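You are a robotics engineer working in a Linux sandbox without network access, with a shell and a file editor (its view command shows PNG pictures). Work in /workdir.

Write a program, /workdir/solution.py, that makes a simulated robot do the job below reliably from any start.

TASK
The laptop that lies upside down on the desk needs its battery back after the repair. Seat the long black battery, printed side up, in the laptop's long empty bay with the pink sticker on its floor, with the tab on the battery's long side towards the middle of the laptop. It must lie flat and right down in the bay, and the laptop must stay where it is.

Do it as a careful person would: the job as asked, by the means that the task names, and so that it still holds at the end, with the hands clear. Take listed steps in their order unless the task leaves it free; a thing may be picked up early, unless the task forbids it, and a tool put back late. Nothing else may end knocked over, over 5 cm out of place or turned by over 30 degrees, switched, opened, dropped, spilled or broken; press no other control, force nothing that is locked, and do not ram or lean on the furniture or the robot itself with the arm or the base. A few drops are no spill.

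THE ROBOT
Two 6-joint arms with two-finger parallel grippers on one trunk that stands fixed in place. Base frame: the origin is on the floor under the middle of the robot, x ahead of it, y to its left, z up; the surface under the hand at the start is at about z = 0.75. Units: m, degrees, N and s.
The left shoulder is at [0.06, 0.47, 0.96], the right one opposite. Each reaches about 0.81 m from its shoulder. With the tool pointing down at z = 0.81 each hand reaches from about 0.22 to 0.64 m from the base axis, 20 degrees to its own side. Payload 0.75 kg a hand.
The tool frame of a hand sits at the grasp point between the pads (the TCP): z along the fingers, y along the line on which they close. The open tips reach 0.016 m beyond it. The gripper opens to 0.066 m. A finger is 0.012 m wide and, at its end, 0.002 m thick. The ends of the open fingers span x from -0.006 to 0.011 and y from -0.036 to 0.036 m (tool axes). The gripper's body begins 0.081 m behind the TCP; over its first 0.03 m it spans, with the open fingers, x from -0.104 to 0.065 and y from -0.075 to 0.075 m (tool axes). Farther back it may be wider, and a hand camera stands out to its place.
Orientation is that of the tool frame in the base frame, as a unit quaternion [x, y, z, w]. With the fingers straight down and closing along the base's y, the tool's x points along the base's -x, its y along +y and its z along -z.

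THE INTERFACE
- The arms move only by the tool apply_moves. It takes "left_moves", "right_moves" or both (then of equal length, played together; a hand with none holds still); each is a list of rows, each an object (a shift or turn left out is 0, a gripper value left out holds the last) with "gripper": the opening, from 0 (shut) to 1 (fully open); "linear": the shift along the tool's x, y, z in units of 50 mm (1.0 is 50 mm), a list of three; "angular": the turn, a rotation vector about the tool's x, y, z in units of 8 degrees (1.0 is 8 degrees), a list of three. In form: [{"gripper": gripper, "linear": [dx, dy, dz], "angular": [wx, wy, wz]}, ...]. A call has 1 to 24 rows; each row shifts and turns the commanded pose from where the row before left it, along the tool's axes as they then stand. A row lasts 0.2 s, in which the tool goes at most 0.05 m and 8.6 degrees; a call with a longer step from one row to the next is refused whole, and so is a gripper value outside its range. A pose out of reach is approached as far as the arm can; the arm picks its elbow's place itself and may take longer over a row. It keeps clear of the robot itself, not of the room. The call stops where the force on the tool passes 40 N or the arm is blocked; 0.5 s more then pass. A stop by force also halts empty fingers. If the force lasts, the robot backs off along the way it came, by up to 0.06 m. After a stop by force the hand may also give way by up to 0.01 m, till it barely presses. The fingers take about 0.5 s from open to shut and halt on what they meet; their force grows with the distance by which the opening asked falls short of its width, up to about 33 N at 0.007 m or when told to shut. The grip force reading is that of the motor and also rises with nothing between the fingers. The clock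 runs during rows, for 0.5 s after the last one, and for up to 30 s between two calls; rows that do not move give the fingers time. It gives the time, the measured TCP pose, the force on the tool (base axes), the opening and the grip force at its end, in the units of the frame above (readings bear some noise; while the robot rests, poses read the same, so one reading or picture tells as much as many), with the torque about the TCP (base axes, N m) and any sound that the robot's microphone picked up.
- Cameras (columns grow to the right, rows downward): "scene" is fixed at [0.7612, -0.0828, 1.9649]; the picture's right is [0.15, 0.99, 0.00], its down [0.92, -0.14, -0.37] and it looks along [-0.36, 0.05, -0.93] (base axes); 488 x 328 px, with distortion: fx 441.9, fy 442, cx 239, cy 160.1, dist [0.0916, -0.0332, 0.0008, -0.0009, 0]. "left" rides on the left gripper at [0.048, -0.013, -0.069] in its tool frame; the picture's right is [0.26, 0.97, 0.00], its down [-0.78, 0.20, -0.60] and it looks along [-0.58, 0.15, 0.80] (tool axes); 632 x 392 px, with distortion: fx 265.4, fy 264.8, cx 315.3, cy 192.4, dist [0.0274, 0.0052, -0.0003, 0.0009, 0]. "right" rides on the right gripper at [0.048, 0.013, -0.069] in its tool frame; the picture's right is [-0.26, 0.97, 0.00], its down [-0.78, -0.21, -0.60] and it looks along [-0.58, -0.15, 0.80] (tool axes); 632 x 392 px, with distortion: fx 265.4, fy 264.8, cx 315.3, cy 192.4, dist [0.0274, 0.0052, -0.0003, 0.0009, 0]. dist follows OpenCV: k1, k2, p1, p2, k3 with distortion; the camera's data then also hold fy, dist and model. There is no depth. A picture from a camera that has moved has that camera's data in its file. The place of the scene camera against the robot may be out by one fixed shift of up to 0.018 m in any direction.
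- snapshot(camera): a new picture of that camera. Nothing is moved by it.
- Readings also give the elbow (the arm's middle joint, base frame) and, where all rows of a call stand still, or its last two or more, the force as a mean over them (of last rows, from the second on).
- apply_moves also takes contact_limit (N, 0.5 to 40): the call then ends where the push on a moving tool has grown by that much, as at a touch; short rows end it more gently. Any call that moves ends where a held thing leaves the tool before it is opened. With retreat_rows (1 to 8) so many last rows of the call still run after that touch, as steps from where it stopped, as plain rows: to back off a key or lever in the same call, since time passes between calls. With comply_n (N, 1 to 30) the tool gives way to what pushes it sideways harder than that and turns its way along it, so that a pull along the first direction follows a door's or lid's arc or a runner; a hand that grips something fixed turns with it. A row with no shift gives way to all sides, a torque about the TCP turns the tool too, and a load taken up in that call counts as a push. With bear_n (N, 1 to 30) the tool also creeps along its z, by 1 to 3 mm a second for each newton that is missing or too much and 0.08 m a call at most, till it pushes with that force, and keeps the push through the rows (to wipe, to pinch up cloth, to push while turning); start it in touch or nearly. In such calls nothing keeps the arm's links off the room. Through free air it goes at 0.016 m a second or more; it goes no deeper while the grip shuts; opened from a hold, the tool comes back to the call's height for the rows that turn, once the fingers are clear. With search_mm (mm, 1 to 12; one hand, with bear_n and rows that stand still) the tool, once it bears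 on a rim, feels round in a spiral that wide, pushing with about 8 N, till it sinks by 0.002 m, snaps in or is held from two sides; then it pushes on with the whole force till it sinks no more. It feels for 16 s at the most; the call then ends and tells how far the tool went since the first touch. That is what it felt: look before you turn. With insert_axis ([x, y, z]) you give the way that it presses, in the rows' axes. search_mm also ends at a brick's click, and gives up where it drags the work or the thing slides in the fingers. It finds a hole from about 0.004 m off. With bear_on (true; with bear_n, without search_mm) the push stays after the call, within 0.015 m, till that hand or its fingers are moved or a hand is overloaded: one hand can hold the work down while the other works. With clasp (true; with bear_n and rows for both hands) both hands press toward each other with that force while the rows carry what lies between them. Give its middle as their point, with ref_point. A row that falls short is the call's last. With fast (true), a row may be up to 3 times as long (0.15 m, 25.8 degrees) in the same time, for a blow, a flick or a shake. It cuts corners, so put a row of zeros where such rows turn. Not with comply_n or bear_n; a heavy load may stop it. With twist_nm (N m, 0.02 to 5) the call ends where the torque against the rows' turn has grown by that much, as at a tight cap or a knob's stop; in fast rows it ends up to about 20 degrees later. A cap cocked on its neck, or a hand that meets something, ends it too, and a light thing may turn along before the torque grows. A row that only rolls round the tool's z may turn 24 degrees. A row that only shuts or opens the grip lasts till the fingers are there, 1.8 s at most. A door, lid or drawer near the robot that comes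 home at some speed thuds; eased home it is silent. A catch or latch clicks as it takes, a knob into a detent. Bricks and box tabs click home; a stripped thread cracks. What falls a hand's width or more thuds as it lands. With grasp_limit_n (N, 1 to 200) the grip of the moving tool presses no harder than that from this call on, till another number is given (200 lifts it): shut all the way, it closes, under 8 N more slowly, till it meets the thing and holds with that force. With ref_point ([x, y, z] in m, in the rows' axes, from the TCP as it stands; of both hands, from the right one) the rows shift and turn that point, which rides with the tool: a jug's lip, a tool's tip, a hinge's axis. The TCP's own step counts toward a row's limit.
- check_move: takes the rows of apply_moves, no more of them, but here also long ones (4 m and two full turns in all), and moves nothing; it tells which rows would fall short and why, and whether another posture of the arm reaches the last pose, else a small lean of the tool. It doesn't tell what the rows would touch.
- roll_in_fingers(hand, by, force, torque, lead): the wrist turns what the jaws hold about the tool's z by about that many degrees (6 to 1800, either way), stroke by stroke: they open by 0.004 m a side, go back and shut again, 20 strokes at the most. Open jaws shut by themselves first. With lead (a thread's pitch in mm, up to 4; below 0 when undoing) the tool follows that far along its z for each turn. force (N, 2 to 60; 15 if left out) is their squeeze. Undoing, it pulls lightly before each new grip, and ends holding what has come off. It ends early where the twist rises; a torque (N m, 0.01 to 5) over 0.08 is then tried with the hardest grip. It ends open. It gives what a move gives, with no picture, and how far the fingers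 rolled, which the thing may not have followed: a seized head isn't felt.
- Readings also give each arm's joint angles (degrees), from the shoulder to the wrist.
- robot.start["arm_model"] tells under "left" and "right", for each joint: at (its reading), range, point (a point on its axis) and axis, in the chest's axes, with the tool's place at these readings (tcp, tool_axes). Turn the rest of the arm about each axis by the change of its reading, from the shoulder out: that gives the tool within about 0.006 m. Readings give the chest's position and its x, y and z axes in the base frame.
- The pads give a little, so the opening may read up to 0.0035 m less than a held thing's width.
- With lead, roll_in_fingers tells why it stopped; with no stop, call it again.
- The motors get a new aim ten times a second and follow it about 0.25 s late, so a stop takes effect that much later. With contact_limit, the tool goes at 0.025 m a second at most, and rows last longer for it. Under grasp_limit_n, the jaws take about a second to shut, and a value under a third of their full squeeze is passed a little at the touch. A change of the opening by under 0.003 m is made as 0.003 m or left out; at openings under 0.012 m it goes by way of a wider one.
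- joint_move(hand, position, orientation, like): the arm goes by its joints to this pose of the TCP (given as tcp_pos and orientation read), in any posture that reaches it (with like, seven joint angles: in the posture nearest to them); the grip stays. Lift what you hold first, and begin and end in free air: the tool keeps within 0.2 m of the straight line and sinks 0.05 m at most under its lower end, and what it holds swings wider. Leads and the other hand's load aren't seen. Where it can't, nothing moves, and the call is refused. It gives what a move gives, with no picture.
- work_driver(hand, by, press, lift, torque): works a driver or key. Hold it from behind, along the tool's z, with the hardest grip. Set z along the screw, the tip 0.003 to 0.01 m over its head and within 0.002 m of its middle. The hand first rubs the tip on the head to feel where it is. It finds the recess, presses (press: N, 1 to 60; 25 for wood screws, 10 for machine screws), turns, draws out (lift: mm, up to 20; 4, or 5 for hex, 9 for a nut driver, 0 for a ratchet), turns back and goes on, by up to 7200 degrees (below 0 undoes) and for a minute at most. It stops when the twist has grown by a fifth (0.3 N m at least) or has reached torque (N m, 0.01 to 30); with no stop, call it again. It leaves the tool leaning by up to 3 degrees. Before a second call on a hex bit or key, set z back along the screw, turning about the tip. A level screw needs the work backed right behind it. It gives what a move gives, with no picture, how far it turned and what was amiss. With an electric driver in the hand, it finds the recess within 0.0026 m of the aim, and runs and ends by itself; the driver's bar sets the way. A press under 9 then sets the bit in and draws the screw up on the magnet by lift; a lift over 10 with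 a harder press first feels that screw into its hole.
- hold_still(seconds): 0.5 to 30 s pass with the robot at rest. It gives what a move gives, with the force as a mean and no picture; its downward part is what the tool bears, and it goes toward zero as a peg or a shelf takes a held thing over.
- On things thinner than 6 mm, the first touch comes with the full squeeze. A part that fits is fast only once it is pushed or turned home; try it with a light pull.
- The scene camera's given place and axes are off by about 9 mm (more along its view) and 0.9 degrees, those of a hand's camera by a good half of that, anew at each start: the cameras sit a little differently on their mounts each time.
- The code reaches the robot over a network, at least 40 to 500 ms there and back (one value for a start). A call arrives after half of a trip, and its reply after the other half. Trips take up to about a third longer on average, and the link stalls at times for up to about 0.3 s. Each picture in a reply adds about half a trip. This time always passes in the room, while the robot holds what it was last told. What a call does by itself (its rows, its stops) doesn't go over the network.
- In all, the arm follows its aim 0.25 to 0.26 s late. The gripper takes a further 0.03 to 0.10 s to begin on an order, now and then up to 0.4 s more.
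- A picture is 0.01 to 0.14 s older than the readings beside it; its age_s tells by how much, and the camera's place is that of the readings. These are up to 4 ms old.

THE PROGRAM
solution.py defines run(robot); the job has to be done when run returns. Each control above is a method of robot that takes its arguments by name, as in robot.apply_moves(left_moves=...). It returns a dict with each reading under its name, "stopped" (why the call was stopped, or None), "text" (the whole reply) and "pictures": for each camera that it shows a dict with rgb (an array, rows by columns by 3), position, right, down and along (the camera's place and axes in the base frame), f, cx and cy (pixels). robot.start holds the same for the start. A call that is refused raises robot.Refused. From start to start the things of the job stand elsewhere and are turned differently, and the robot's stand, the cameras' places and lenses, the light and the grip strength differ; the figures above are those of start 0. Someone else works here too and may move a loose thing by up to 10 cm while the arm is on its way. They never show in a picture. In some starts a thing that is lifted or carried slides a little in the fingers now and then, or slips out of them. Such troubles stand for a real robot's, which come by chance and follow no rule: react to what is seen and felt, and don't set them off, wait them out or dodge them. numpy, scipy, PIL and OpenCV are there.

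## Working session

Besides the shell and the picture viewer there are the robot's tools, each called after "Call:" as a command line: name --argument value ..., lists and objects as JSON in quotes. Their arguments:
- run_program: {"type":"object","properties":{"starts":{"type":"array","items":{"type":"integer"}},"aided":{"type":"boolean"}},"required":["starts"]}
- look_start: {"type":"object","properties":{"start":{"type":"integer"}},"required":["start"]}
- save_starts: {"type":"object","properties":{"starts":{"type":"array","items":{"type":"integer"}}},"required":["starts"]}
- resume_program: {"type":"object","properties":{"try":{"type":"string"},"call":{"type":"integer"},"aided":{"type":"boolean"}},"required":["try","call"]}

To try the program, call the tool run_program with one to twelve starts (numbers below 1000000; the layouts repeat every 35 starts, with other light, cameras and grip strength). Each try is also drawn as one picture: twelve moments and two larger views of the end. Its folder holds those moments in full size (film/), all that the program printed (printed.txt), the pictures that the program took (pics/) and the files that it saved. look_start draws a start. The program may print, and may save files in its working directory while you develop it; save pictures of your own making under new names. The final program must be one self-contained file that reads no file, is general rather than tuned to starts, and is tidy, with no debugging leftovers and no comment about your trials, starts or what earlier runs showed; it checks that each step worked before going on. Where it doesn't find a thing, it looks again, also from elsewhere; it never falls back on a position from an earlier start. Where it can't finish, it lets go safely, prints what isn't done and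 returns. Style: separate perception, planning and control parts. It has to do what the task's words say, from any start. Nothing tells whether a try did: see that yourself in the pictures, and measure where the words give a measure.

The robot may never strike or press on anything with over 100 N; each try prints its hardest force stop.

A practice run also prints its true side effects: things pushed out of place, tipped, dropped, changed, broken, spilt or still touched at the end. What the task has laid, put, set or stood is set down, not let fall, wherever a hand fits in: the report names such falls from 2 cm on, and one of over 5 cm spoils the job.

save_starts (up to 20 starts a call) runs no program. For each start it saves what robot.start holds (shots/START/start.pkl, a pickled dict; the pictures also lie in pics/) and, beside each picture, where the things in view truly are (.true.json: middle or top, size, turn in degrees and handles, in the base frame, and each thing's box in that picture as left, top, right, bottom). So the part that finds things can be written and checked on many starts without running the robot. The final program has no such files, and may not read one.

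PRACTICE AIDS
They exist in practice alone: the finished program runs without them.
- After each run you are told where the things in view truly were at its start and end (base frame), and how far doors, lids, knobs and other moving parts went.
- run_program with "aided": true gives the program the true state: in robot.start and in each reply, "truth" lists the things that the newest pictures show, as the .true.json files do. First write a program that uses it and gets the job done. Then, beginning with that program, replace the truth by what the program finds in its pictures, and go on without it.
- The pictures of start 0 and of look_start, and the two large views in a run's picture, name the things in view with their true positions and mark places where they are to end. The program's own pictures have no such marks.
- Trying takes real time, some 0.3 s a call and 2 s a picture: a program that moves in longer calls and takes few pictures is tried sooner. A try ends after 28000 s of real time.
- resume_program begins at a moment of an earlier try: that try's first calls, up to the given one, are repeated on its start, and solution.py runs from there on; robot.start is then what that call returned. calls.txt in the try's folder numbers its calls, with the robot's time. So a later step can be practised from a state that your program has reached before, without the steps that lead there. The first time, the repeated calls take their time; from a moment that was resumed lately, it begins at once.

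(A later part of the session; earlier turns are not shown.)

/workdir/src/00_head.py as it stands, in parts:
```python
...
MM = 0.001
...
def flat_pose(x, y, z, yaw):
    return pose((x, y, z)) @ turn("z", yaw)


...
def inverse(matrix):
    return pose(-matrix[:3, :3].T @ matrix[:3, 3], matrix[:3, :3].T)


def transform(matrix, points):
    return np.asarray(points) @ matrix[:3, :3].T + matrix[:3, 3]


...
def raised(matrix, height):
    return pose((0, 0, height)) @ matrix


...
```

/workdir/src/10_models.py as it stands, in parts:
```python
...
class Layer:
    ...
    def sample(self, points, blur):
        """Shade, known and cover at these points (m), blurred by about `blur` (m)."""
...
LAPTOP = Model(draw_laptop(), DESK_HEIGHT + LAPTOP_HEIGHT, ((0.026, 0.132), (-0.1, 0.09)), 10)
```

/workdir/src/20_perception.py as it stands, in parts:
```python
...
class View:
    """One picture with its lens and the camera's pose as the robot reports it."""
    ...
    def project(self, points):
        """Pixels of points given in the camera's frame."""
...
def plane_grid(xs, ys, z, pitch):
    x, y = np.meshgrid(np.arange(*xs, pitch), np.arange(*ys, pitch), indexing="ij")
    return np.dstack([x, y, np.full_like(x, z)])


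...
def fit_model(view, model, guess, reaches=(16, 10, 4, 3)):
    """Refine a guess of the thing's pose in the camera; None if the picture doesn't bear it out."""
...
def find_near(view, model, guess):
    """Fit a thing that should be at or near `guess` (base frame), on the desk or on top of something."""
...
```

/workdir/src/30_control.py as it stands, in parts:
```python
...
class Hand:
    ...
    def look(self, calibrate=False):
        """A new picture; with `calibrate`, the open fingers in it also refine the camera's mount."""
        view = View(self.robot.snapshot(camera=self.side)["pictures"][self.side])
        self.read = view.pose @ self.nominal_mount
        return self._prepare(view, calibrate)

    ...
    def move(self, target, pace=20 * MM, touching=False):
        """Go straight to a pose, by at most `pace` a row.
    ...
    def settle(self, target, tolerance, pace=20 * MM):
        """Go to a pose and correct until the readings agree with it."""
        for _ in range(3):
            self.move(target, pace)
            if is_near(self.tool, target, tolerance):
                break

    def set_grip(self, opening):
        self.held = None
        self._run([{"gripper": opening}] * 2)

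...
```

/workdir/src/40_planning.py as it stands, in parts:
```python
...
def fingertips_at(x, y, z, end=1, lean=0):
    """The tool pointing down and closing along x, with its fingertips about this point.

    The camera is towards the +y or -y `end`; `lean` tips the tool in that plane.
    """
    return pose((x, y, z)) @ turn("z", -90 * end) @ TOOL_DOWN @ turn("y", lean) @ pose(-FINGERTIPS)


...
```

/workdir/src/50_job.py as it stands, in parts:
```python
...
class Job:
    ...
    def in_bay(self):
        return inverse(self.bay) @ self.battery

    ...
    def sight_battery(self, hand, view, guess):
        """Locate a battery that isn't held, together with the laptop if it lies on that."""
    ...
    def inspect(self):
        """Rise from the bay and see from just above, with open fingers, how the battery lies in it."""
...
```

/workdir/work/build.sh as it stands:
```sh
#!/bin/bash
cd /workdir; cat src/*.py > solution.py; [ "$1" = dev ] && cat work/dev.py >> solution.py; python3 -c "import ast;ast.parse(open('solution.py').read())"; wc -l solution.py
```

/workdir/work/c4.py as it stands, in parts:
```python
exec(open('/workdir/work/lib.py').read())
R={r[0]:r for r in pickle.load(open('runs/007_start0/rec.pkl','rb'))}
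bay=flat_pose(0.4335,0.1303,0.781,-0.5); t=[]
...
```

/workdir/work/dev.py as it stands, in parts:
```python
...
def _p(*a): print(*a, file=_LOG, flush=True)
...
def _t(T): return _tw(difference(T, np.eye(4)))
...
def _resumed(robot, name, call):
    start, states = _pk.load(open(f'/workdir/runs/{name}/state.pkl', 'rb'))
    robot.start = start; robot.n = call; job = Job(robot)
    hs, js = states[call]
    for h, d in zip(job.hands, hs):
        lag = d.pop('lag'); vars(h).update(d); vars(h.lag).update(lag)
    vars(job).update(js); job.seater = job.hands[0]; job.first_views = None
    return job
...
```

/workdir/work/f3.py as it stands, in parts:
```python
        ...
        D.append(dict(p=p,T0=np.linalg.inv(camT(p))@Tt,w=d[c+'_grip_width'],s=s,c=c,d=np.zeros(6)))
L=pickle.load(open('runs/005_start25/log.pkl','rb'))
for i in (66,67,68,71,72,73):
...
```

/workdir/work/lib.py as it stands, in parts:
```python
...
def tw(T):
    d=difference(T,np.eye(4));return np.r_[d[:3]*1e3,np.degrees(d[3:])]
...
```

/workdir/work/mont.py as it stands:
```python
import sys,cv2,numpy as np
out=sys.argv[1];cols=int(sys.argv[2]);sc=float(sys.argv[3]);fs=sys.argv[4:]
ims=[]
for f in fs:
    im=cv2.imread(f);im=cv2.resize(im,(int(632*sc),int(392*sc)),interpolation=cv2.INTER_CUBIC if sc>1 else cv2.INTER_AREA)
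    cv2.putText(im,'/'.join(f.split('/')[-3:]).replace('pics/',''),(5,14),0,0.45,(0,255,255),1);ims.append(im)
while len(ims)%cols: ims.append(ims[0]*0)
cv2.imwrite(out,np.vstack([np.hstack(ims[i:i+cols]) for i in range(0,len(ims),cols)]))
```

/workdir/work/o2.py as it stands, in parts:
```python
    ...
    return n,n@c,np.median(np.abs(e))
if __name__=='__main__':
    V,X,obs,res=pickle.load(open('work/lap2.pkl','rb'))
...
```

View /workdir/work/tmp.png

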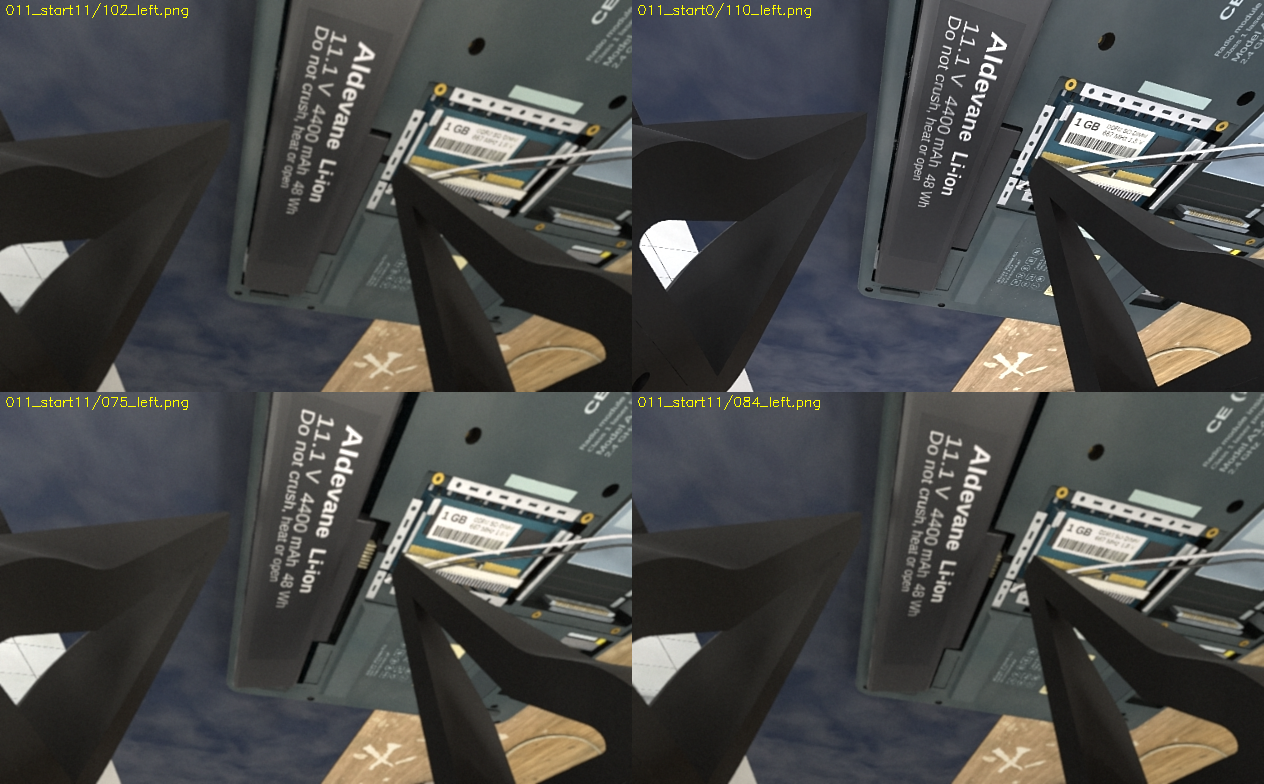

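```bash
cd /workdir && cat > solution.py <<'E'
def run(robot):
    robot.hold_still(seconds=1)
E
```

```text
(no output)
```

Call:
resume_program --try "011_start11" --call 64

```text
start 11: the program ran to its end; ended at 134 s after 1 calls; force stops 0; side effects: none; picture: runs/012_start11/film.png
truly, at the start (base frame, m): laptop battery middle [0.575, -0.114, 0.759], turned 33.0 degrees; battery bay top [0.48, 0.177, 0.766], turned -90.0 degrees; battery lock slider middle [0.511, 0.275, 0.777], slid to 0.0 (shut 0.0, open 0.006); blue memory module middle [0.565, 0.209, 0.775], turned -90.0 degrees; laptop middle [0.57, 0.217, 0.771], turned -90.0 degrees; laptop lid middle [0.57, 0.217, 0.754], turned to -0.0 degrees (shut 0.0, open 130.0); white antenna wire middle [0.624, 0.212, 0.782]; black antenna wire middle [0.628, 0.215, 0.782]
truly, at the end (base frame, m): laptop battery middle [0.482, 0.177, 0.779], turned -89.0 degrees; battery bay top [0.48, 0.177, 0.766], turned -90.0 degrees; battery lock slider middle [0.511, 0.275, 0.777], slid to 0.0001 (shut 0.0, open 0.006); blue memory module middle [0.565, 0.209, 0.775], turned -90.0 degrees; laptop middle [0.57, 0.217, 0.771], turned -90.0 degrees; laptop lid middle [0.57, 0.217, 0.754], turned to -0.0 degrees (shut 0.0, open 130.0); white antenna wire middle [0.624, 0.212, 0.782]; black antenna wire middle [0.628, 0.215, 0.782]; crumpled tissue middle [0.817, 0.114, 0.76]; cross head screwdriver middle [0.573, -0.3, 0.758], turned -90.0 degrees; brown notebook cover middle [0.686, -0.386, 0.765], turned to -0.0 degrees (shut 0.0, open 180.0); brown notebook middle [0.686, -0.385, 0.761], turned -78.0 degrees; green memory module middle [0.907, 0.148, 0.752], turned -45.0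 degrees; hard disk middle [0.918, 0.188, 0.757], turned -99.0 degrees
truly, parts that move: battery lock slider slides from 0 (shut) to 6 (open) mm: 0 at the start, 0 to 0.3 on the way, 0.1 at the end; laptop lid turns from 0 (shut) to 130 (open) degrees: -0 at the start, -0 to -0 on the way, -0 at the end; brown notebook cover turns from 0 (shut) to 180 (open) degrees: -0 at the start, -0 to -0 on the way, -0 at the end; green notebook cover turns from 0 (shut) to 180 (open) degrees: -0 at the start, -0 to -0 on the way, -0 at the end
```

Call:
resume_program --try "011_start11" --call 69

```text
start 11: the program ran to its end; ended at 143 s after 1 calls; force stops 0; side effects: battery latch was changed; picture: runs/013_start11/film.png
truly, at the start (base frame, m): laptop battery middle [0.575, -0.114, 0.759], turned 33.0 degrees; battery bay top [0.48, 0.177, 0.766], turned -90.0 degrees; battery lock slider middle [0.511, 0.275, 0.777], slid to 0.0 (shut 0.0, open 0.006); blue memory module middle [0.565, 0.209, 0.775], turned -90.0 degrees; laptop middle [0.57, 0.217, 0.771], turned -90.0 degrees; laptop lid middle [0.57, 0.217, 0.754], turned to -0.0 degrees (shut 0.0, open 130.0); white antenna wire middle [0.624, 0.212, 0.782]; black antenna wire middle [0.628, 0.215, 0.782]
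truly, at the end (base frame, m): laptop battery middle [0.486, 0.176, 0.775], turned -90.0 degrees; battery bay top [0.48, 0.177, 0.766], turned -90.0 degrees; memory clip on the battery side middle [0.53, 0.22, 0.777], slid to 0.0 (shut 0.0, open 0.004); blue memory module middle [0.565, 0.209, 0.775], turned -90.0 degrees; laptop middle [0.57, 0.217, 0.771], turned -90.0 degrees; laptop lid middle [0.57, 0.217, 0.754], turned to -0.0 degrees (shut 0.0, open 130.0); memory clip on the disk side middle [0.6, 0.22, 0.777], slid to 0.0 (shut 0.0, open 0.004); white antenna wire middle [0.624, 0.212, 0.782]; black antenna wire middle [0.628, 0.215, 0.782]; crumpled tissue middle [0.817, 0.114, 0.76]; cross head screwdriver middle [0.573, -0.3, 0.758], turned -90.0 degrees; green memory module middle [0.907, 0.148, 0.752], turned -45.0 degrees; brown notebook cover middle [0.686, -0.386, 0.765], turned to -0.0 degrees (shut 0.0, open 180.0); brown notebook middle [0.686, -0.385, 0.761], turned -78.0 degrees; hard disk middle [0.918, 0.188, 0.757], turned -99.0 degrees
truly, parts that move: battery lock slider slides from 0 (shut) to 6 (open) mm: 0 at the start, 0 to 0 on the way, 0 at the end; laptop lid turns from 0 (shut) to 130 (open) degrees: -0 at the start, -0 to -0 on the way, -0 at the end; memory clip on the battery side slides from 0 (shut) to 4 (open) mm: 0 at the start, 0 to 0 on the way, 0 at the end; memory clip on the disk side slides from 0 (shut) to 4 (open) mm: 0 at the start, 0 to 0 on the way, 0 at the end; brown notebook cover turns from 0 (shut) to 180 (open) degrees: -0 at the start, -0 to -0 on the way, -0 at the end
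```

```bash
cd /workdir && cat > solution.py <<'E'
def run(robot):
    robot.apply_moves(left_moves=[{"linear":[0,0,-0.5]}]*4)
    r=robot.snapshot(camera="left")
    print([t for t in r.get("truth",[]) if "slider" in t["name"] or "battery" in t["name"]])
E
```

```text
(no output)
```

Call:
resume_program --try "011_start11" --call 69 --aided true

```text
start 11: the program ran to its end; ended at 144 s after 2 calls; force stops 0; side effects: battery latch was changed; picture: runs/014_start11/film.png
truly, at the start (base frame, m): laptop battery middle [0.575, -0.114, 0.759], turned 33.0 degrees; battery bay top [0.48, 0.177, 0.766], turned -90.0 degrees; battery lock slider middle [0.511, 0.275, 0.777], slid to 0.0 (shut 0.0, open 0.006); blue memory module middle [0.565, 0.209, 0.775], turned -90.0 degrees; laptop middle [0.57, 0.217, 0.771], turned -90.0 degrees; laptop lid middle [0.57, 0.217, 0.754], turned to -0.0 degrees (shut 0.0, open 130.0); white antenna wire middle [0.624, 0.212, 0.782]; black antenna wire middle [0.628, 0.215, 0.782]
truly, at the end (base frame, m): laptop battery middle [0.486, 0.176, 0.775], turned -90.0 degrees; battery bay top [0.48, 0.177, 0.766], turned -90.0 degrees; memory clip on the battery side middle [0.53, 0.22, 0.777], slid to 0.0 (shut 0.0, open 0.004); blue memory module middle [0.565, 0.209, 0.775], turned -90.0 degrees; laptop middle [0.57, 0.217, 0.771], turned -90.0 degrees; memory clip on the disk side middle [0.6, 0.22, 0.777], slid to 0.0 (shut 0.0, open 0.004); laptop lid middle [0.57, 0.217, 0.754], turned to -0.0 degrees (shut 0.0, open 130.0); white antenna wire middle [0.624, 0.212, 0.782]; black antenna wire middle [0.628, 0.215, 0.782]; crumpled tissue middle [0.817, 0.114, 0.76]; cross head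 screwdriver middle [0.573, -0.3, 0.758], turned -90.0 degrees; brown notebook cover middle [0.686, -0.386, 0.765], turned to -0.0 degrees (shut 0.0, open 180.0); brown notebook middle [0.686, -0.385, 0.761], turned -78.0 degrees
truly, parts that move: battery lock slider slides from 0 (shut) to 6 (open) mm: 0 at the start, 0 to 0 on the way, 0 at the end; laptop lid turns from 0 (shut) to 130 (open) degrees: -0 at the start, -0 to -0 on the way, -0 at the end; memory clip on the battery side slides from 0 (shut) to 4 (open) mm: 0 at the start, 0 to 0 on the way, 0 at the end; memory clip on the disk side slides from 0 (shut) to 4 (open) mm: 0 at the start, 0 to 0 on the way, 0 at the end; brown notebook cover turns from 0 (shut) to 180 (open) degrees: -0 at the start, -0 to -0 on the way, -0 at the end
[{'name': 'laptop battery', 'centre': [0.486, 0.176, 0.775], 'size': [0.209, 0.056, 0.018], 'yaw': -90.0, 'tilt': 0, 'foot_top_z': [0.766, 0.784]}, {'name': 'battery bay', 'top': [0.48, 0.177, 0.766], 'size': [0.212, 0.047], 'yaw': -90.0}, {'name': 'memory clip on the battery side', 'centre': [0.53, 0.22, 0.777], 'moves': 'slides', 'axis': [-1.0, 0.0, 0.0], 'now': 0.0, 'shut_open': [0.0, 0.004]}]
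```

```bash
cd /workdir && cat runs/014_start11/printed.txt | cut -c1-900; ls runs/014_start11/pics; cat > solution.py <<'E'
def run(robot):
    robot.apply_moves(left_moves=[{"linear":[0,0,-0.5]}]*4+[{"linear":[0.7,0,0]}]*3)
    r=robot.snapshot(camera="left")
    print([t for t in r.get("truth",[]) if "slider" in t["name"] or "laptop battery" in t["name"]])
E
```

```text
[{'name': 'laptop battery', 'centre': [0.486, 0.176, 0.775], 'size': [0.209, 0.056, 0.018], 'yaw': -90.0, 'tilt': 0, 'foot_top_z': [0.766, 0.784]}, {'name': 'battery bay', 'top': [0.48, 0.177, 0.766], 'size': [0.212, 0.047], 'yaw': -90.0}, {'name': 'memory clip on the battery side', 'centre': [0.53, 0.22, 0.777], 'moves': 'slides', 'axis': [-1.0, 0.0, 0.0], 'now': 0.0, 'shut_open': [0.0, 0.004]}]
095_left.json
095_left.png
```

Call:
resume_program --try "011_start11" --call 69 --aided true

```text
start 11: the program ran to its end; ended at 144 s after 2 calls; force stops 0; side effects: battery latch was changed; picture: runs/015_start11/film.png
truly, at the start (base frame, m): laptop battery middle [0.575, -0.114, 0.759], turned 33.0 degrees; battery bay top [0.48, 0.177, 0.766], turned -90.0 degrees; battery lock slider middle [0.511, 0.275, 0.777], slid to 0.0 (shut 0.0, open 0.006); blue memory module middle [0.565, 0.209, 0.775], turned -90.0 degrees; laptop middle [0.57, 0.217, 0.771], turned -90.0 degrees; laptop lid middle [0.57, 0.217, 0.754], turned to -0.0 degrees (shut 0.0, open 130.0); white antenna wire middle [0.624, 0.212, 0.782]; black antenna wire middle [0.628, 0.215, 0.782]
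truly, at the end (base frame, m): laptop battery middle [0.486, 0.176, 0.775], turned -90.0 degrees; battery bay top [0.48, 0.177, 0.766], turned -90.0 degrees; battery lock slider middle [0.517, 0.275, 0.777], slid to 0.006 (shut 0.0, open 0.006); memory clip on the battery side middle [0.53, 0.22, 0.777], slid to 0.0 (shut 0.0, open 0.004); case screw middle [0.556, 0.38, 0.777], turned -90.0 degrees; laptop middle [0.57, 0.217, 0.771], turned -90.0 degrees; blue memory module middle [0.565, 0.209, 0.775], turned -90.0 degrees; laptop lid middle [0.57, 0.217, 0.754], turned to -0.0 degrees (shut 0.0, open 130.0); white antenna wire middle [0.624, 0.212, 0.782]; black antenna wire middle [0.628, 0.215, 0.782]; case screw middle [0.68, 0.377, 0.777], turned -90.0 degrees; cross head screwdriver middle [0.573, -0.3, 0.758], turned -90.0 degrees; crumpled tissue middle [0.817, 0.114, 0.76]; brown notebook cover middle [0.686, -0.386, 0.765], turned to -0.0 degrees (shut 0.0, open 180.0); brown notebook middle [0.686, -0.385, 0.761], turned -78.0 degrees
truly, parts that move: battery lock slider slides from 0 (shut) to 6 (open) mm: 0 at the start, 0 to 6 on the way, 6 at the end; laptop lid turns from 0 (shut) to 130 (open) degrees: -0 at the start, -0 to -0 on the way, -0 at the end; memory clip on the battery side slides from 0 (shut) to 4 (open) mm: 0 at the start, 0 to 0 on the way, 0 at the end; memory clip on the disk side slides from 0 (shut) to 4 (open) mm: 0 at the start, 0 to 0 on the way, 0 at the end; brown notebook cover turns from 0 (shut) to 180 (open) degrees: -0 at the start, -0 to -0 on the way, -0 at the end
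[{'name': 'laptop battery', 'centre': [0.486, 0.176, 0.775], 'size': [0.209, 0.056, 0.018], 'yaw': -90.0, 'tilt': 0, 'foot_top_z': [0.766, 0.784]}, {'name': 'battery lock slider', 'centre': [0.517, 0.275, 0.777], 'moves': 'slides', 'axis': [1.0, 0.0, 0.0], 'now': 0.006, 'shut_open': [0.0, 0.006]}]
```

```bash
cd /workdir && ls runs/015_start11/pics && python3 -c "
import cv2,glob,numpy as np
f=glob.glob('runs/015_start11/pics/*_left.png')[0]
im=cv2.imread(f); im=(255*(im/255.)**0.6).astype(np.uint8)
cv2.imwrite('work/tmp.png',cv2.resize(im,None,fx=2,fy=2,interpolation=cv2.INTER_CUBIC))"
```

```text
095_left.json
095_left.png
```

View /workdir/work/tmp.png

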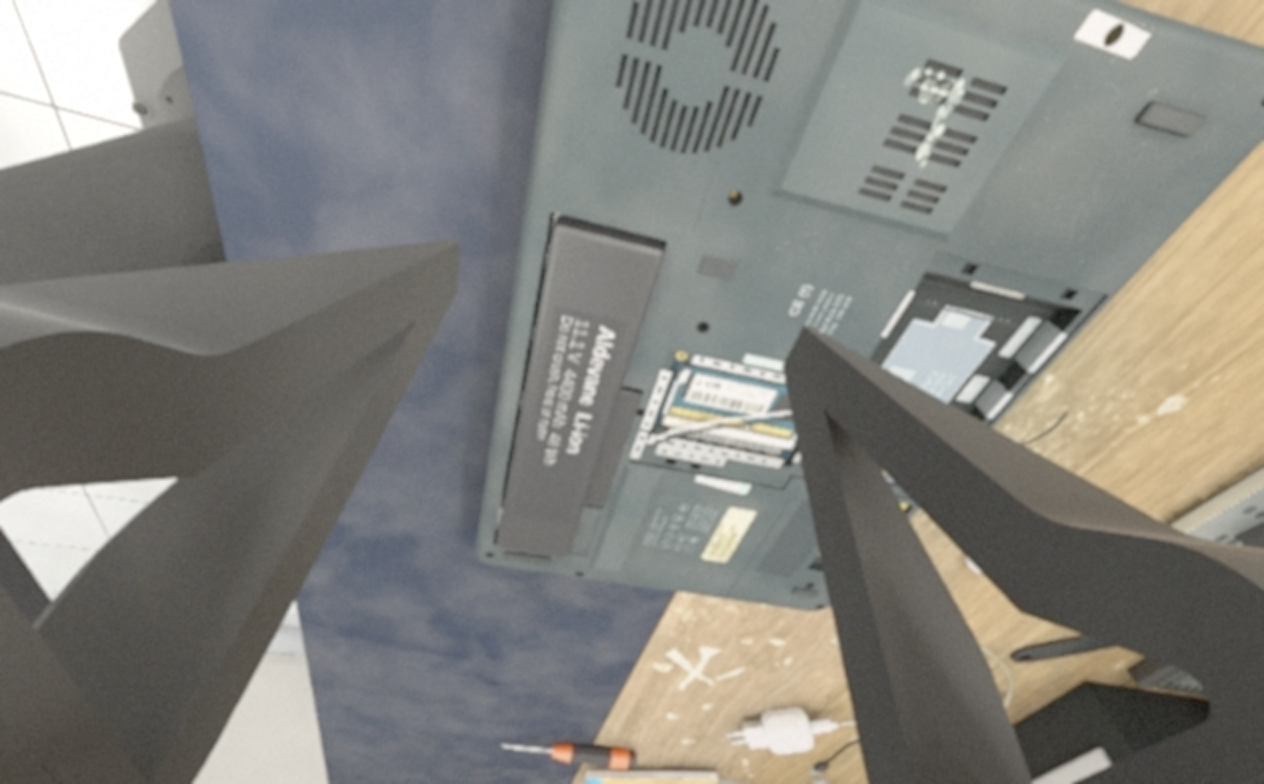

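```bash
cd /workdir && cat > work/k1.py <<'E'
from lib import *
import sys
def load(path):
    j=json.load(open(path.replace('.png','.json')))
    j['rgb']=cv2.imread(path)[...,::-1].copy(); return View(j)
def top(v,T,xs=(-0.03,0.07),ys=(0.06,0.135),z=0.0,pitch=0.000125*2):
    g=plane_grid(xs,ys,z,pitch); return v.sample(v.rgb,transform(T,g))
if __name__=='__main__':
    ims=[]
    for path,bay in (('runs/015_start11/pics/095_left.png',flat_pose(.48,.177,.781,0)),('runs/011_start11/pics/004_left.png',flat_pose(.48,.177,.781,0)),('runs/011_start0/pics/004_left.png',flat_pose(.43,.127,.781,0))):
        v=load(path); f=find_near(v,LAPTOP,bay); print(f.marks,f.share,tw(inverse(f.in_camera))[:3])
        im=top(v,f.in_camera); im=(255*(im/255.)**0.7).astype(np.uint8)
        for x in range(-30,70,10): cv2.putText(im,str(x),(0,int((x+30)*4)+4),0,0.35,(255,255,0)); im[int((x+30)*4),20:30]=255
        for y in range(60,135,10): cv2.putText(im,str(y),(int((y-60)*4)-5,395),0,0.35,(255,255,0)); im[375:385,int((y-60)*4)]=255
        ims.append(im)
    cv2.imwrite('work/tmp.png',cv2.resize(np.hstack(ims)[...,::-1],None,fx=1.5,fy=1.5))
E
cd /workdir && PYTHONPATH=work python3 work/k1.py
```

```text
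Traceback (most recent call last):
  File "/workdir/work/k1.py", line 1, in <module>
    from lib import *
  File "/workdir/work/lib.py", line 3, in <module>
    exec(compile(''.join(open(f).read() for f in sorted(glob.glob('/workdir/src/*.py'))),'/workdir/work/all.py','exec'),globals())
    ~~~~^^^^^^^^^^^^^^^^^^^^^^^^^^^^^^^^^^^^^^^^^^^^^^^^^^^^^^^^^^^^^^^^^^^^^^^^^^^^^^^^^^^^^^^^^^^^^^^^^^^^^^^^^^^^^^^^^^^^^^^^^^
  File "/workdir/work/all.py", line 15, in <module>
ModuleNotFoundError: No module named 'cv2'
```

View /workdir/work/tmp.png

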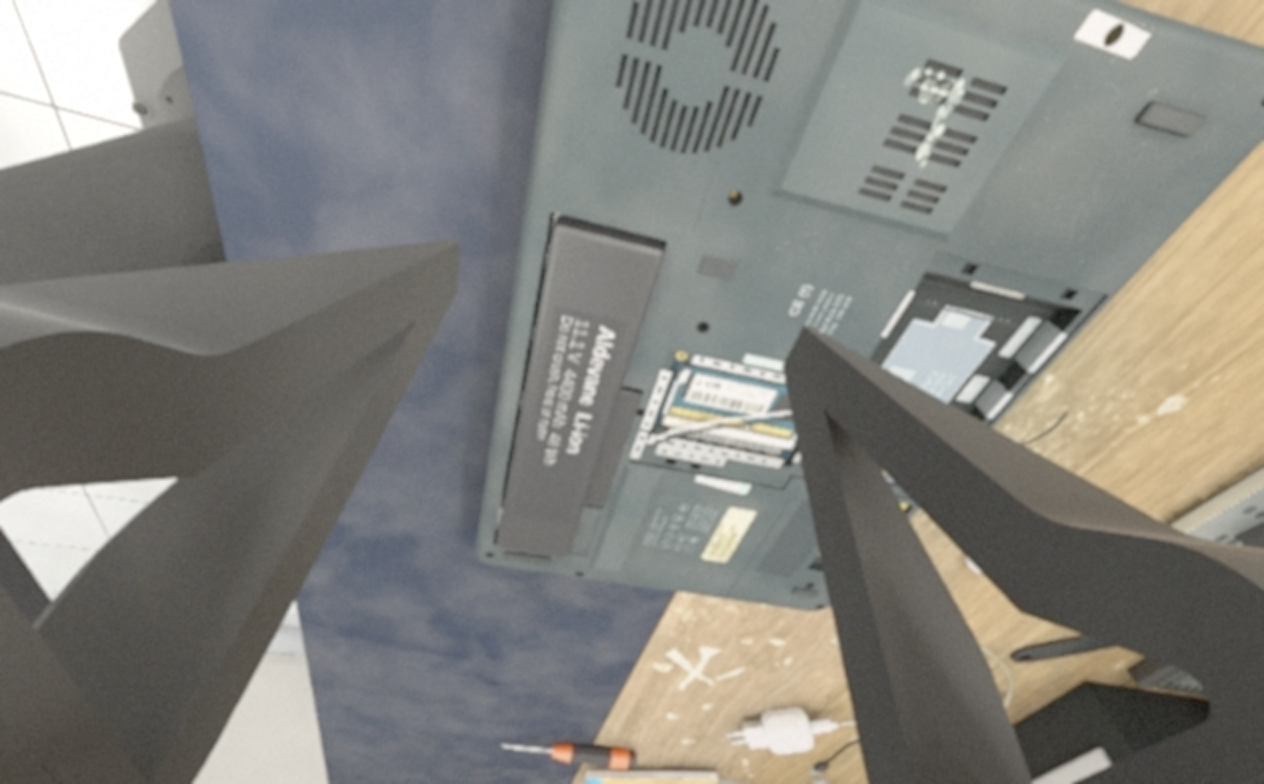

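```bash
cd /workdir && python3 work/k1.py
```

```text
79 0.6475409836065574 [-12.72 180.58 202.61]
107 0.7430555555555556 [ 16.69  77.74 186.57]
98 0.7153284671532847 [ 28.37  93.06 188.53]
```

View /workdir/work/tmp.png

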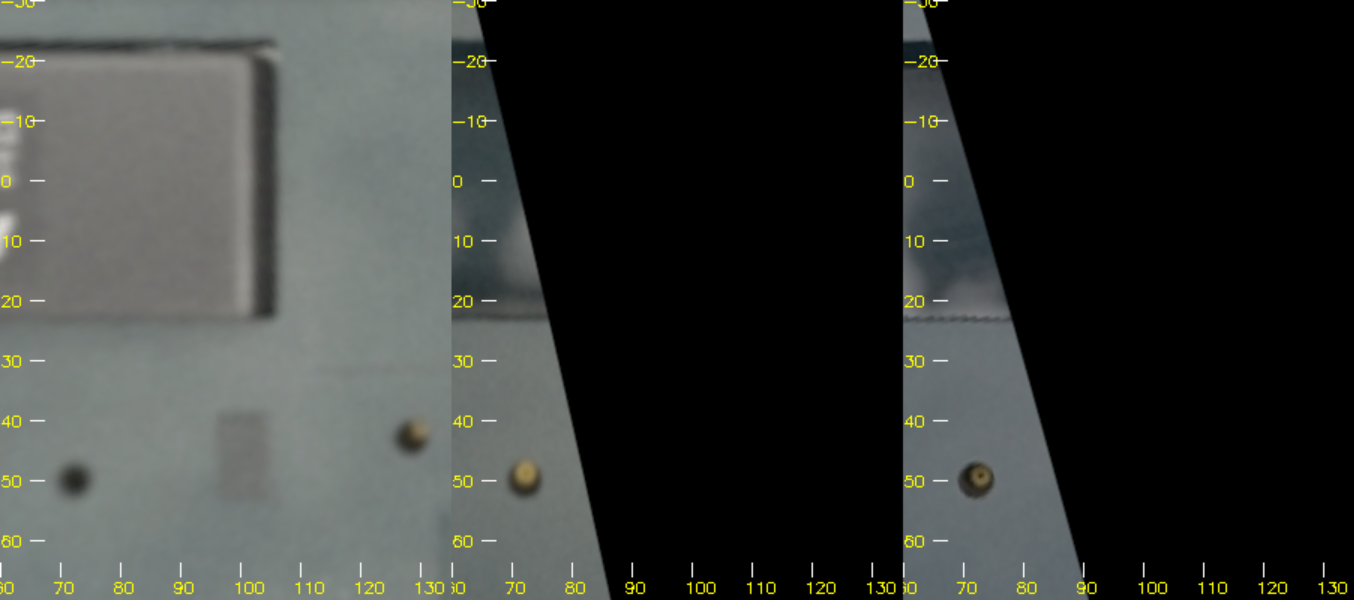

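```bash
cd /workdir && cat > work/k2.py <<'E'
from lib import *
from k1 import load,top
import glob
ims=[]
for run,bay in (('005_start25',None),('007_start0',flat_pose(.43,.127,.781,0)),('008_start0',flat_pose(.43,.127,.781,0)),('009_start0',flat_pose(.43,.127,.781,0)),('010_start0',flat_pose(.43,.127,.781,0))):
    if bay is None:
        t=[t for t in json.load(open('shots/25/pics/000_scene.true.json'))['things'] if t['name']=='battery bay'][0]; bay=flat_pose(*t['top'][:2],.781,0)
    for path in sorted(glob.glob(f'runs/{run}/pics/*_left.png')):
        v=load(path)
        p=v.project(transform(inverse(v.pose)@bay,np.array([[0.04,0.098,0]])))[0]
        c=transform(inverse(v.pose)@bay,np.array([0.04,0.098,0]))
        if not(30<p[0]<600 and 15<p[1]<380 and 0.03<c[2]<0.25): continue
        f=fit_model(v,LAPTOP,inverse(v.pose)@bay)
        if not f: continue
        print(path,f.marks,tw(inverse(f.in_camera))[:3])
        im=top(v,f.in_camera,xs=(0.005,0.06),ys=(0.08,0.12)).astype(float); m=im.mean(); im=np.clip((im-m)*2.5*100/m+128,0,255).astype(np.uint8)
        for x in range(10,60,10): im[int((x-5)*4),0:10]=255
        for y in range(80,120,10): im[-10:,int((y-80)*4)]=255
        cv2.putText(im,str(tw(inverse(f.in_camera))[:3].astype(int)),(0,12),0,0.4,(255,255,0))
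        ims.append(im)
ims=ims[:32]
while len(ims)%8: ims.append(0*ims[0])
cv2.imwrite('work/tmp.png',np.vstack([np.hstack(ims[i:i+8]) for i in range(0,len(ims),8)])[...,::-1])
E
python3 work/k2.py
```

```text
runs/005_start25/pics/004_left.png 136 [-47.71  -8.97 213.43]
runs/005_start25/pics/007_left.png 97 [ 21.24  31.71 261.38]
runs/005_start25/pics/009_left.png 151 [-23.26 -66.34 142.85]
runs/005_start25/pics/011_left.png 202 [-26.91  -8.72 126.62]
runs/005_start25/pics/013_left.png 135 [-27.73  58.85 129.9 ]
runs/005_start25/pics/016_left.png 93 [-26.95 129.65 131.43]
runs/005_start25/pics/020_left.png 144 [ 34.84  64.75 140.61]
runs/005_start25/pics/023_left.png 118 [ 34.34  -5.12 141.41]
runs/005_start25/pics/034_left.png 141 [24.82 19.35 94.07]
```

View /workdir/work/tmp.png

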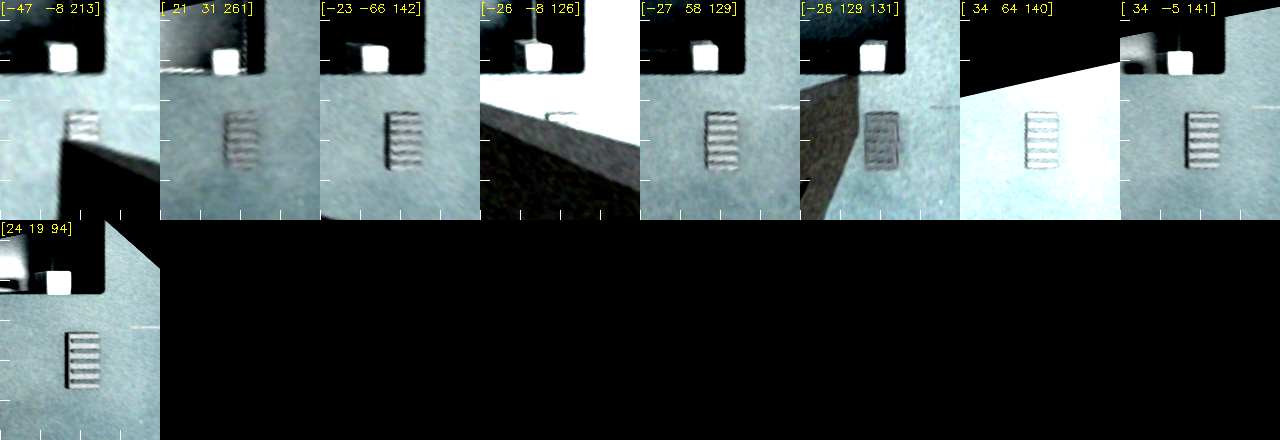

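```bash
cd /workdir
cat > work/exp4.py <<'E'
def _truth(r,hand):
    o=r.snapshot(camera='left'); _p('TRUTH',[(t['name'],t['centre'],t.get('now')) for t in o.get('truth',[]) if 'slider' in t['name'] or t['name'] in('laptop battery','laptop')])
def look_lock(job,r):
    hand=job.seater
    hand.move(raised(hand.tool,0.02),pace=6*MM)
    hand.set_grip(1)
    hand.move(job.bay@fingertips_at(0.035,0.09,0.04))
    v=hand.look(); job.sight_battery(hand,v,job.battery); _p('INBAY',_t(job.in_bay())); _truth(r,hand)
def experiment(r):
    job=_resumed(r,'011_start11',79); hand=job.seater
    look_lock(job,r)
    for depth,slide in ((4,8),(7,14)):
        tool=job.bay@fingertips_at(0,-0.02,3.5*MM)
        hand.set_grip(0)
        hand.move(raised(tool,0.03))
        hand.settle(raised(tool,7*MM),2.5*MM,pace=5*MM)
        hand.move(raised(tool,-depth*MM),pace=2.5*MM,touching=True)
        hand.move(raised(job.bay@fingertips_at(0,-0.02+slide*MM,3.5*MM),-depth*MM),pace=2*MM,touching=True)
        look_lock(job,r)
E
work/build.sh dev && cat work/exp4.py >> solution.py
```

```text
1452 solution.py
```

Call:
resume_program --try "011_start11" --call 79 --aided true

```text
start 11: the program ran to its end; ended at 202 s after 26 calls; force stops 0; side effects: battery latch was changed; picture: runs/016_start11/film.png
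truly, at the start (base frame, m): laptop battery middle [0.575, -0.114, 0.759], turned 33.0 degrees; battery bay top [0.48, 0.177, 0.766], turned -90.0 degrees; battery lock slider middle [0.511, 0.275, 0.777], slid to 0.0 (shut 0.0, open 0.006); blue memory module middle [0.565, 0.209, 0.775], turned -90.0 degrees; laptop middle [0.57, 0.217, 0.771], turned -90.0 degrees; laptop lid middle [0.57, 0.217, 0.754], turned to -0.0 degrees (shut 0.0, open 130.0); white antenna wire middle [0.624, 0.212, 0.782]; black antenna wire middle [0.628, 0.215, 0.782]
truly, at the end (base frame, m): laptop battery middle [0.485, 0.177, 0.775], turned -90.0 degrees; battery bay top [0.48, 0.177, 0.766], turned -90.0 degrees; battery lock slider middle [0.517, 0.275, 0.777], slid to 0.006 (shut 0.0, open 0.006); memory clip on the battery side middle [0.53, 0.22, 0.777], slid to 0.0 (shut 0.0, open 0.004); laptop middle [0.57, 0.217, 0.771], turned -90.0 degrees; blue memory module middle [0.565, 0.209, 0.775], turned -90.0 degrees; laptop lid middle [0.57, 0.217, 0.754], turned to -0.0 degrees (shut 0.0, open 130.0); white antenna wire middle [0.624, 0.212, 0.782]; black antenna wire middle [0.628, 0.215, 0.782]; crumpled tissue middle [0.817, 0.114, 0.76]; cross head screwdriver middle [0.573, -0.3, 0.758], turned -90.0 degrees; green memory module middle [0.907, 0.148, 0.752], turned -45.0 degrees; hard disk middle [0.918, 0.188, 0.757], turned -99.0 degrees; brown notebook cover middle [0.686, -0.386, 0.765], turned to -0.0 degrees (shut 0.0, open 180.0); wireless card middle [0.914, 0.411, 0.751], turned -165.0 degrees; brown notebook middle [0.686, -0.385, 0.761], turned -78.0 degrees
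truly, parts that move: battery lock slider slides from 0 (shut) to 6 (open) mm: 0 at the start, 0 to 6 on the way, 6 at the end; laptop lid turns from 0 (shut) to 130 (open) degrees: -0 at the start, -0 to -0 on the way, -0 at the end; memory clip on the battery side slides from 0 (shut) to 4 (open) mm: 0 at the start, 0 to 0 on the way, 0 at the end; memory clip on the disk side slides from 0 (shut) to 4 (open) mm: 0 at the start, 0 to 0 on the way, 0 at the end; brown notebook cover turns from 0 (shut) to 180 (open) degrees: -0 at the start, -0 to -0 on the way, -0 at the end
```

```bash
cd /workdir && grep -v "fit \| truth" runs/016_start11/dev.txt | cut -c1-230; ls runs/016_start11/pics; python3 work/mont.py work/tmp.png 2 1.0 $(ls runs/016_start11/pics/*left.png | sed -n '1p;3p;5p')
```

```text
 #80 l to [479.6 200.7 842.1] miss [-1.3  1.1 -2.  -0.   0.3 -0. ] F [0.1, 0.9, -9.3] lag [-0.7  2.2] [-0.1 -0.5  0.7  0.7 -0.2] t 160.6 tips [-0.9 27.1 42.9]
 #81 grip 1 0.0658 0.0
 #82 l to [512.1 265.8 837.2] miss [-1.3 -1.5 -0.7  0.  -0.2 -0.1] F [3.0, -1.8, 5.1] lag [-0.8  2.2] [ 0.  -0.3  0.7  0.5 -0.1] t 163.7
   BAY True [482.4 177.6 781. ] 1.8
 #83 bat True [483.4 177.  785.4] 1.9 0.3 misread [ 0.5  0.3 -0.9] mount [-0.  -1.2  5.7]
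INBAY [ 1.  -0.7  4.4  0.3  0.   0. ]
TRUTH [('laptop battery', [0.486, 0.176, 0.775], None), ('battery lock slider', [0.517, 0.275, 0.777], 0.006), ('laptop', [0.57, 0.217, 0.771], None)]
 #85 grip 0 0.0 16.3
 #86 l to [483.2 154.  830.7] miss [-0.   3.9 -4.2  0.6  0.5 -0.2] F [-16.8, 12.5, 1.2] lag [-0.6  2.2] [-0.1 -0.2  0.6  0.6 -0.4] t 169.2 tips [  0.  -16.   29.4]
 #87 l to [483.2 154.  807.7] miss [ 2.5 -1.3  3.5 -0.1 -0.2  0.3] F [2.4, -2.0, 5.8] lag [-0.5  2.2] [-0.2 -0.8  0.5  1.  -0.2] t 171.0 tips [  2.5 -21.4  14. ]
 #88 l to [483.2 154.  807.7] miss [ 1.2 -1.4  0.6 -0.2 -0.1 -0.2] F [20.7, -15.4, -5.6] lag [-0.5  2.3] [-0.1 -1.1  0.6  1.1 -0.4] t 172.1 tips [  1.2 -21.5  11.1]
   NOTE heard: snap
 #89 l to [483.2 154.  796.7] miss [ 0.9 -1.2  5.2 -0.2 -0.1 -0.2] F [9.6, -7.1, 14.6] lag [-0.5  2.3] [-0.1 -1.1  0.6  1.1 -0.4] t 173.9 tips [  0.9 -21.3   4.7]
 #90 l to [482.9 162.  796.7] miss [-0.7 -4.9  5.5 -0.6 -0.6 -0.4] F [17.7, -16.0, -2.0] lag [-0.5  2.3] [-0.1 -1.1  0.6  1.1 -0.4] t 176.0 tips [ -0.7 -17.1   5. ]
 #91 l to [482.2 157.1 822.2] miss [-1.9  1.9 -3.4 -0.   0.2 -0. ] F [0.3, 0.9, -9.3] lag [-0.5  2.2] [-0.2 -0.5  0.7  0.7 -0.5] t 177.7 tips [ -2.6 -15.1  21.6]
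 #92 grip 1 0.0658 0.0
 #93 l to [514.6 265.1 837.2] miss [ 1.4 -3.6  3.3 -0.6 -0.7  0.1] F [20.5, -9.7, -5.0] lag [-0.5  2. ] [-0.1 -0.6  0.8  0.4 -0.3] t 181.7
   BAY True [482.1 176.8 781. ] 1.9
 #94 bat True [482.1 177.7 785.7] 1.9 0.5 misread [ 0.   0.3 -0.9] mount [-0.  -1.2  5.7]
INBAY [ 0.   0.9  4.7  0.5  0.1 -0. ]
TRUTH [('laptop battery', [0.485, 0.177, 0.775], None), ('battery lock slider', [0.517, 0.275, 0.777], 0.006), ('laptop', [0.57, 0.217, 0.771], None)]
 #96 grip 0 0.0 17.5
 #97 l to [482.9 153.2 830.7] miss [-1.8  4.7 -1.2  0.2  0.3 -0.2] F [-17.5, 13.6, 0.3] lag [-0.8  2. ] [-0.2  0.1  0.8  0.2 -0.6] t 187.4 tips [ -1.7 -15.2  32.3]
 #98 l to [482.9 153.2 807.7] miss [-1.4  1.2 -0.3  0.6  0.7 -0.2] F [-15.2, 12.3, 3.7] lag [-0.6  2. ] [-0.2 -0.2  0.8  1.  -0.7] t 189.3 tips [ -1.5 -18.6  10.3]
 #99 l to [482.9 153.2 793.7] miss [ 2.6 -2.   8.1 -0.2 -0.4  0.4] F [-3.7, 2.9, 12.6] lag [-0.6  2. ] [-0.2 -0.2  0.8  1.  -0.7] t 191.4 tips [  2.7 -22.2   4.6]
 #100 l to [482.4 167.2 793.7] miss [ 1.8 -9.3  8.2 -1.1 -1.3 -0.1] F [16.6, -14.4, -3.4] lag [-0.6  2. ] [-0.2 -0.2  0.8  1.  -0.7] t 194.3 tips [  1.8 -15.7   4.6]
 #101 l to [484.2 157.9 821.9] miss [ 1.2  0.3 -1.4  0.1 -0.1  0. ] F [-0.6, -0.2, -8.8] lag [-0.6  2.2] [-0.3 -0.3  0.7  0.9 -0.7] t 195.9 tips [  3.1 -15.4  23.3]
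 #102 grip 1 0.0658 0.0
 #103 l to [514.3 264.3 837.2] miss [ 2.2 -5.   2.6 -0.6 -1.1  0.1] F [19.3, -8.7, -6.2] lag [-0.6  2. ] [-0.  -0.4  0.8  0.3 -0.5] t 199.8
   BAY True [482.2 176.6 781. ] 1.9
 #104 bat True [482.3 176.9 785.1] 1.9 0.1 misread [-0.3  0.1 -0.9] mount [-0.  -1.2  5.7]
INBAY [ 0.1  0.3  4.1 -0.1 -0.1  0. ]
TRUTH [('laptop battery', [0.485, 0.177, 0.775], None), ('battery lock slider', [0.517, 0.275, 0.777], 0.006), ('laptop', [0.57, 0.217, 0.771], None)]
111_left.json
111_left.png
112_left.json
112_left.png
123_left.json
123_left.png
124_left.json
124_left.png
135_left.json
135_left.png
136_left.json
136_left.png
```

View /workdir/work/tmp.png

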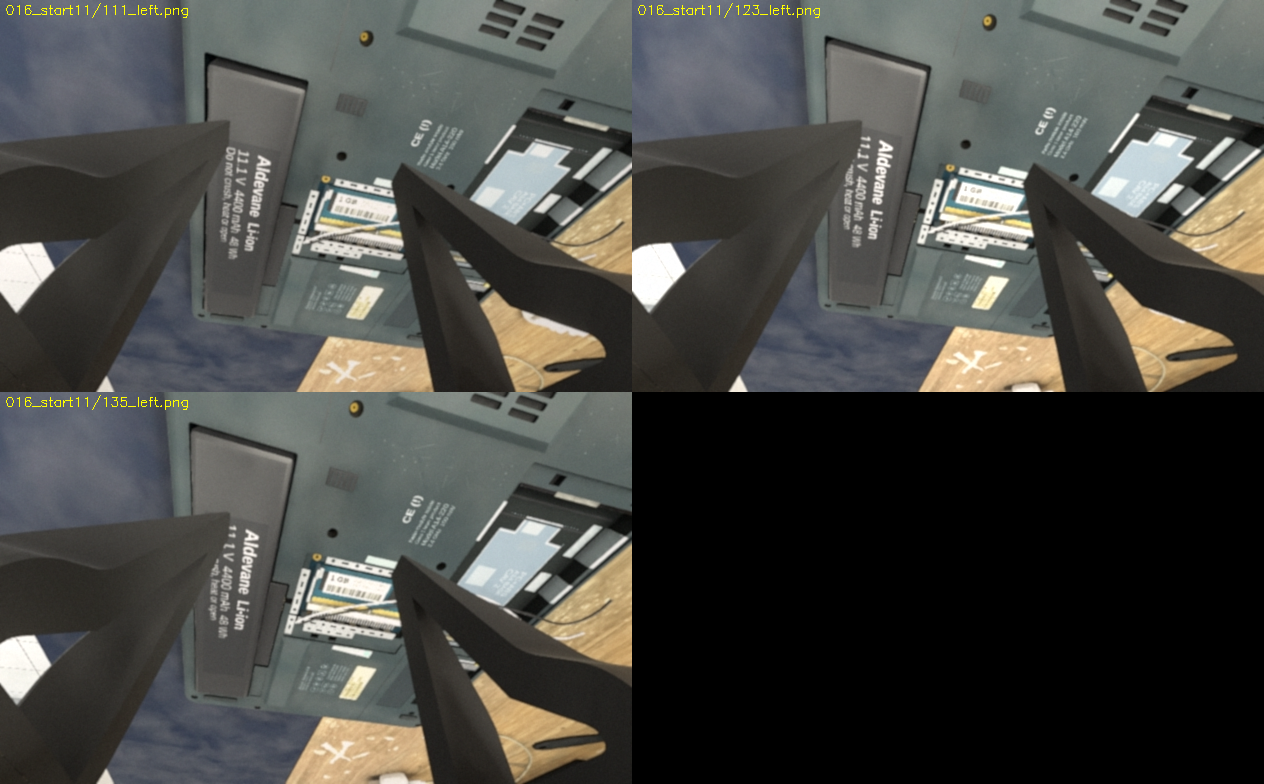

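```bash
cd /workdir && cat > work/exp5.py <<'E'
def _truth(r):
    o=r.snapshot(camera='left'); _p('TRUTH',[(t['name'],t['centre'],t.get('now')) for t in o.get('truth',[]) if 'slider' in t['name'] or t['name'] in('laptop battery','laptop')])
def experiment(r):
    job=_resumed(r,'011_start0',88); hand=job.seater
    job.inspect()
    for depth in (4,7,10,13,16,20):
        tool=job.bay@fingertips_at(0,-0.02,3.5*MM)
        hand.set_grip(0)
        hand.settle(raised(tool,7*MM),2.5*MM,pace=5*MM)
        hand.move(raised(tool,-depth*MM),pace=2.5*MM,touching=True)
        _p('PRESSED',depth,hand.reading['text'][-300:].replace('\n',' | ') if depth==4 else '')
        job.inspect()
    hand.move(job.bay@fingertips_at(0.035,0.09,0.04))
    _truth(r)
E
work/build.sh dev && cat work/exp5.py >> solution.py
```

```text
1452 solution.py
```

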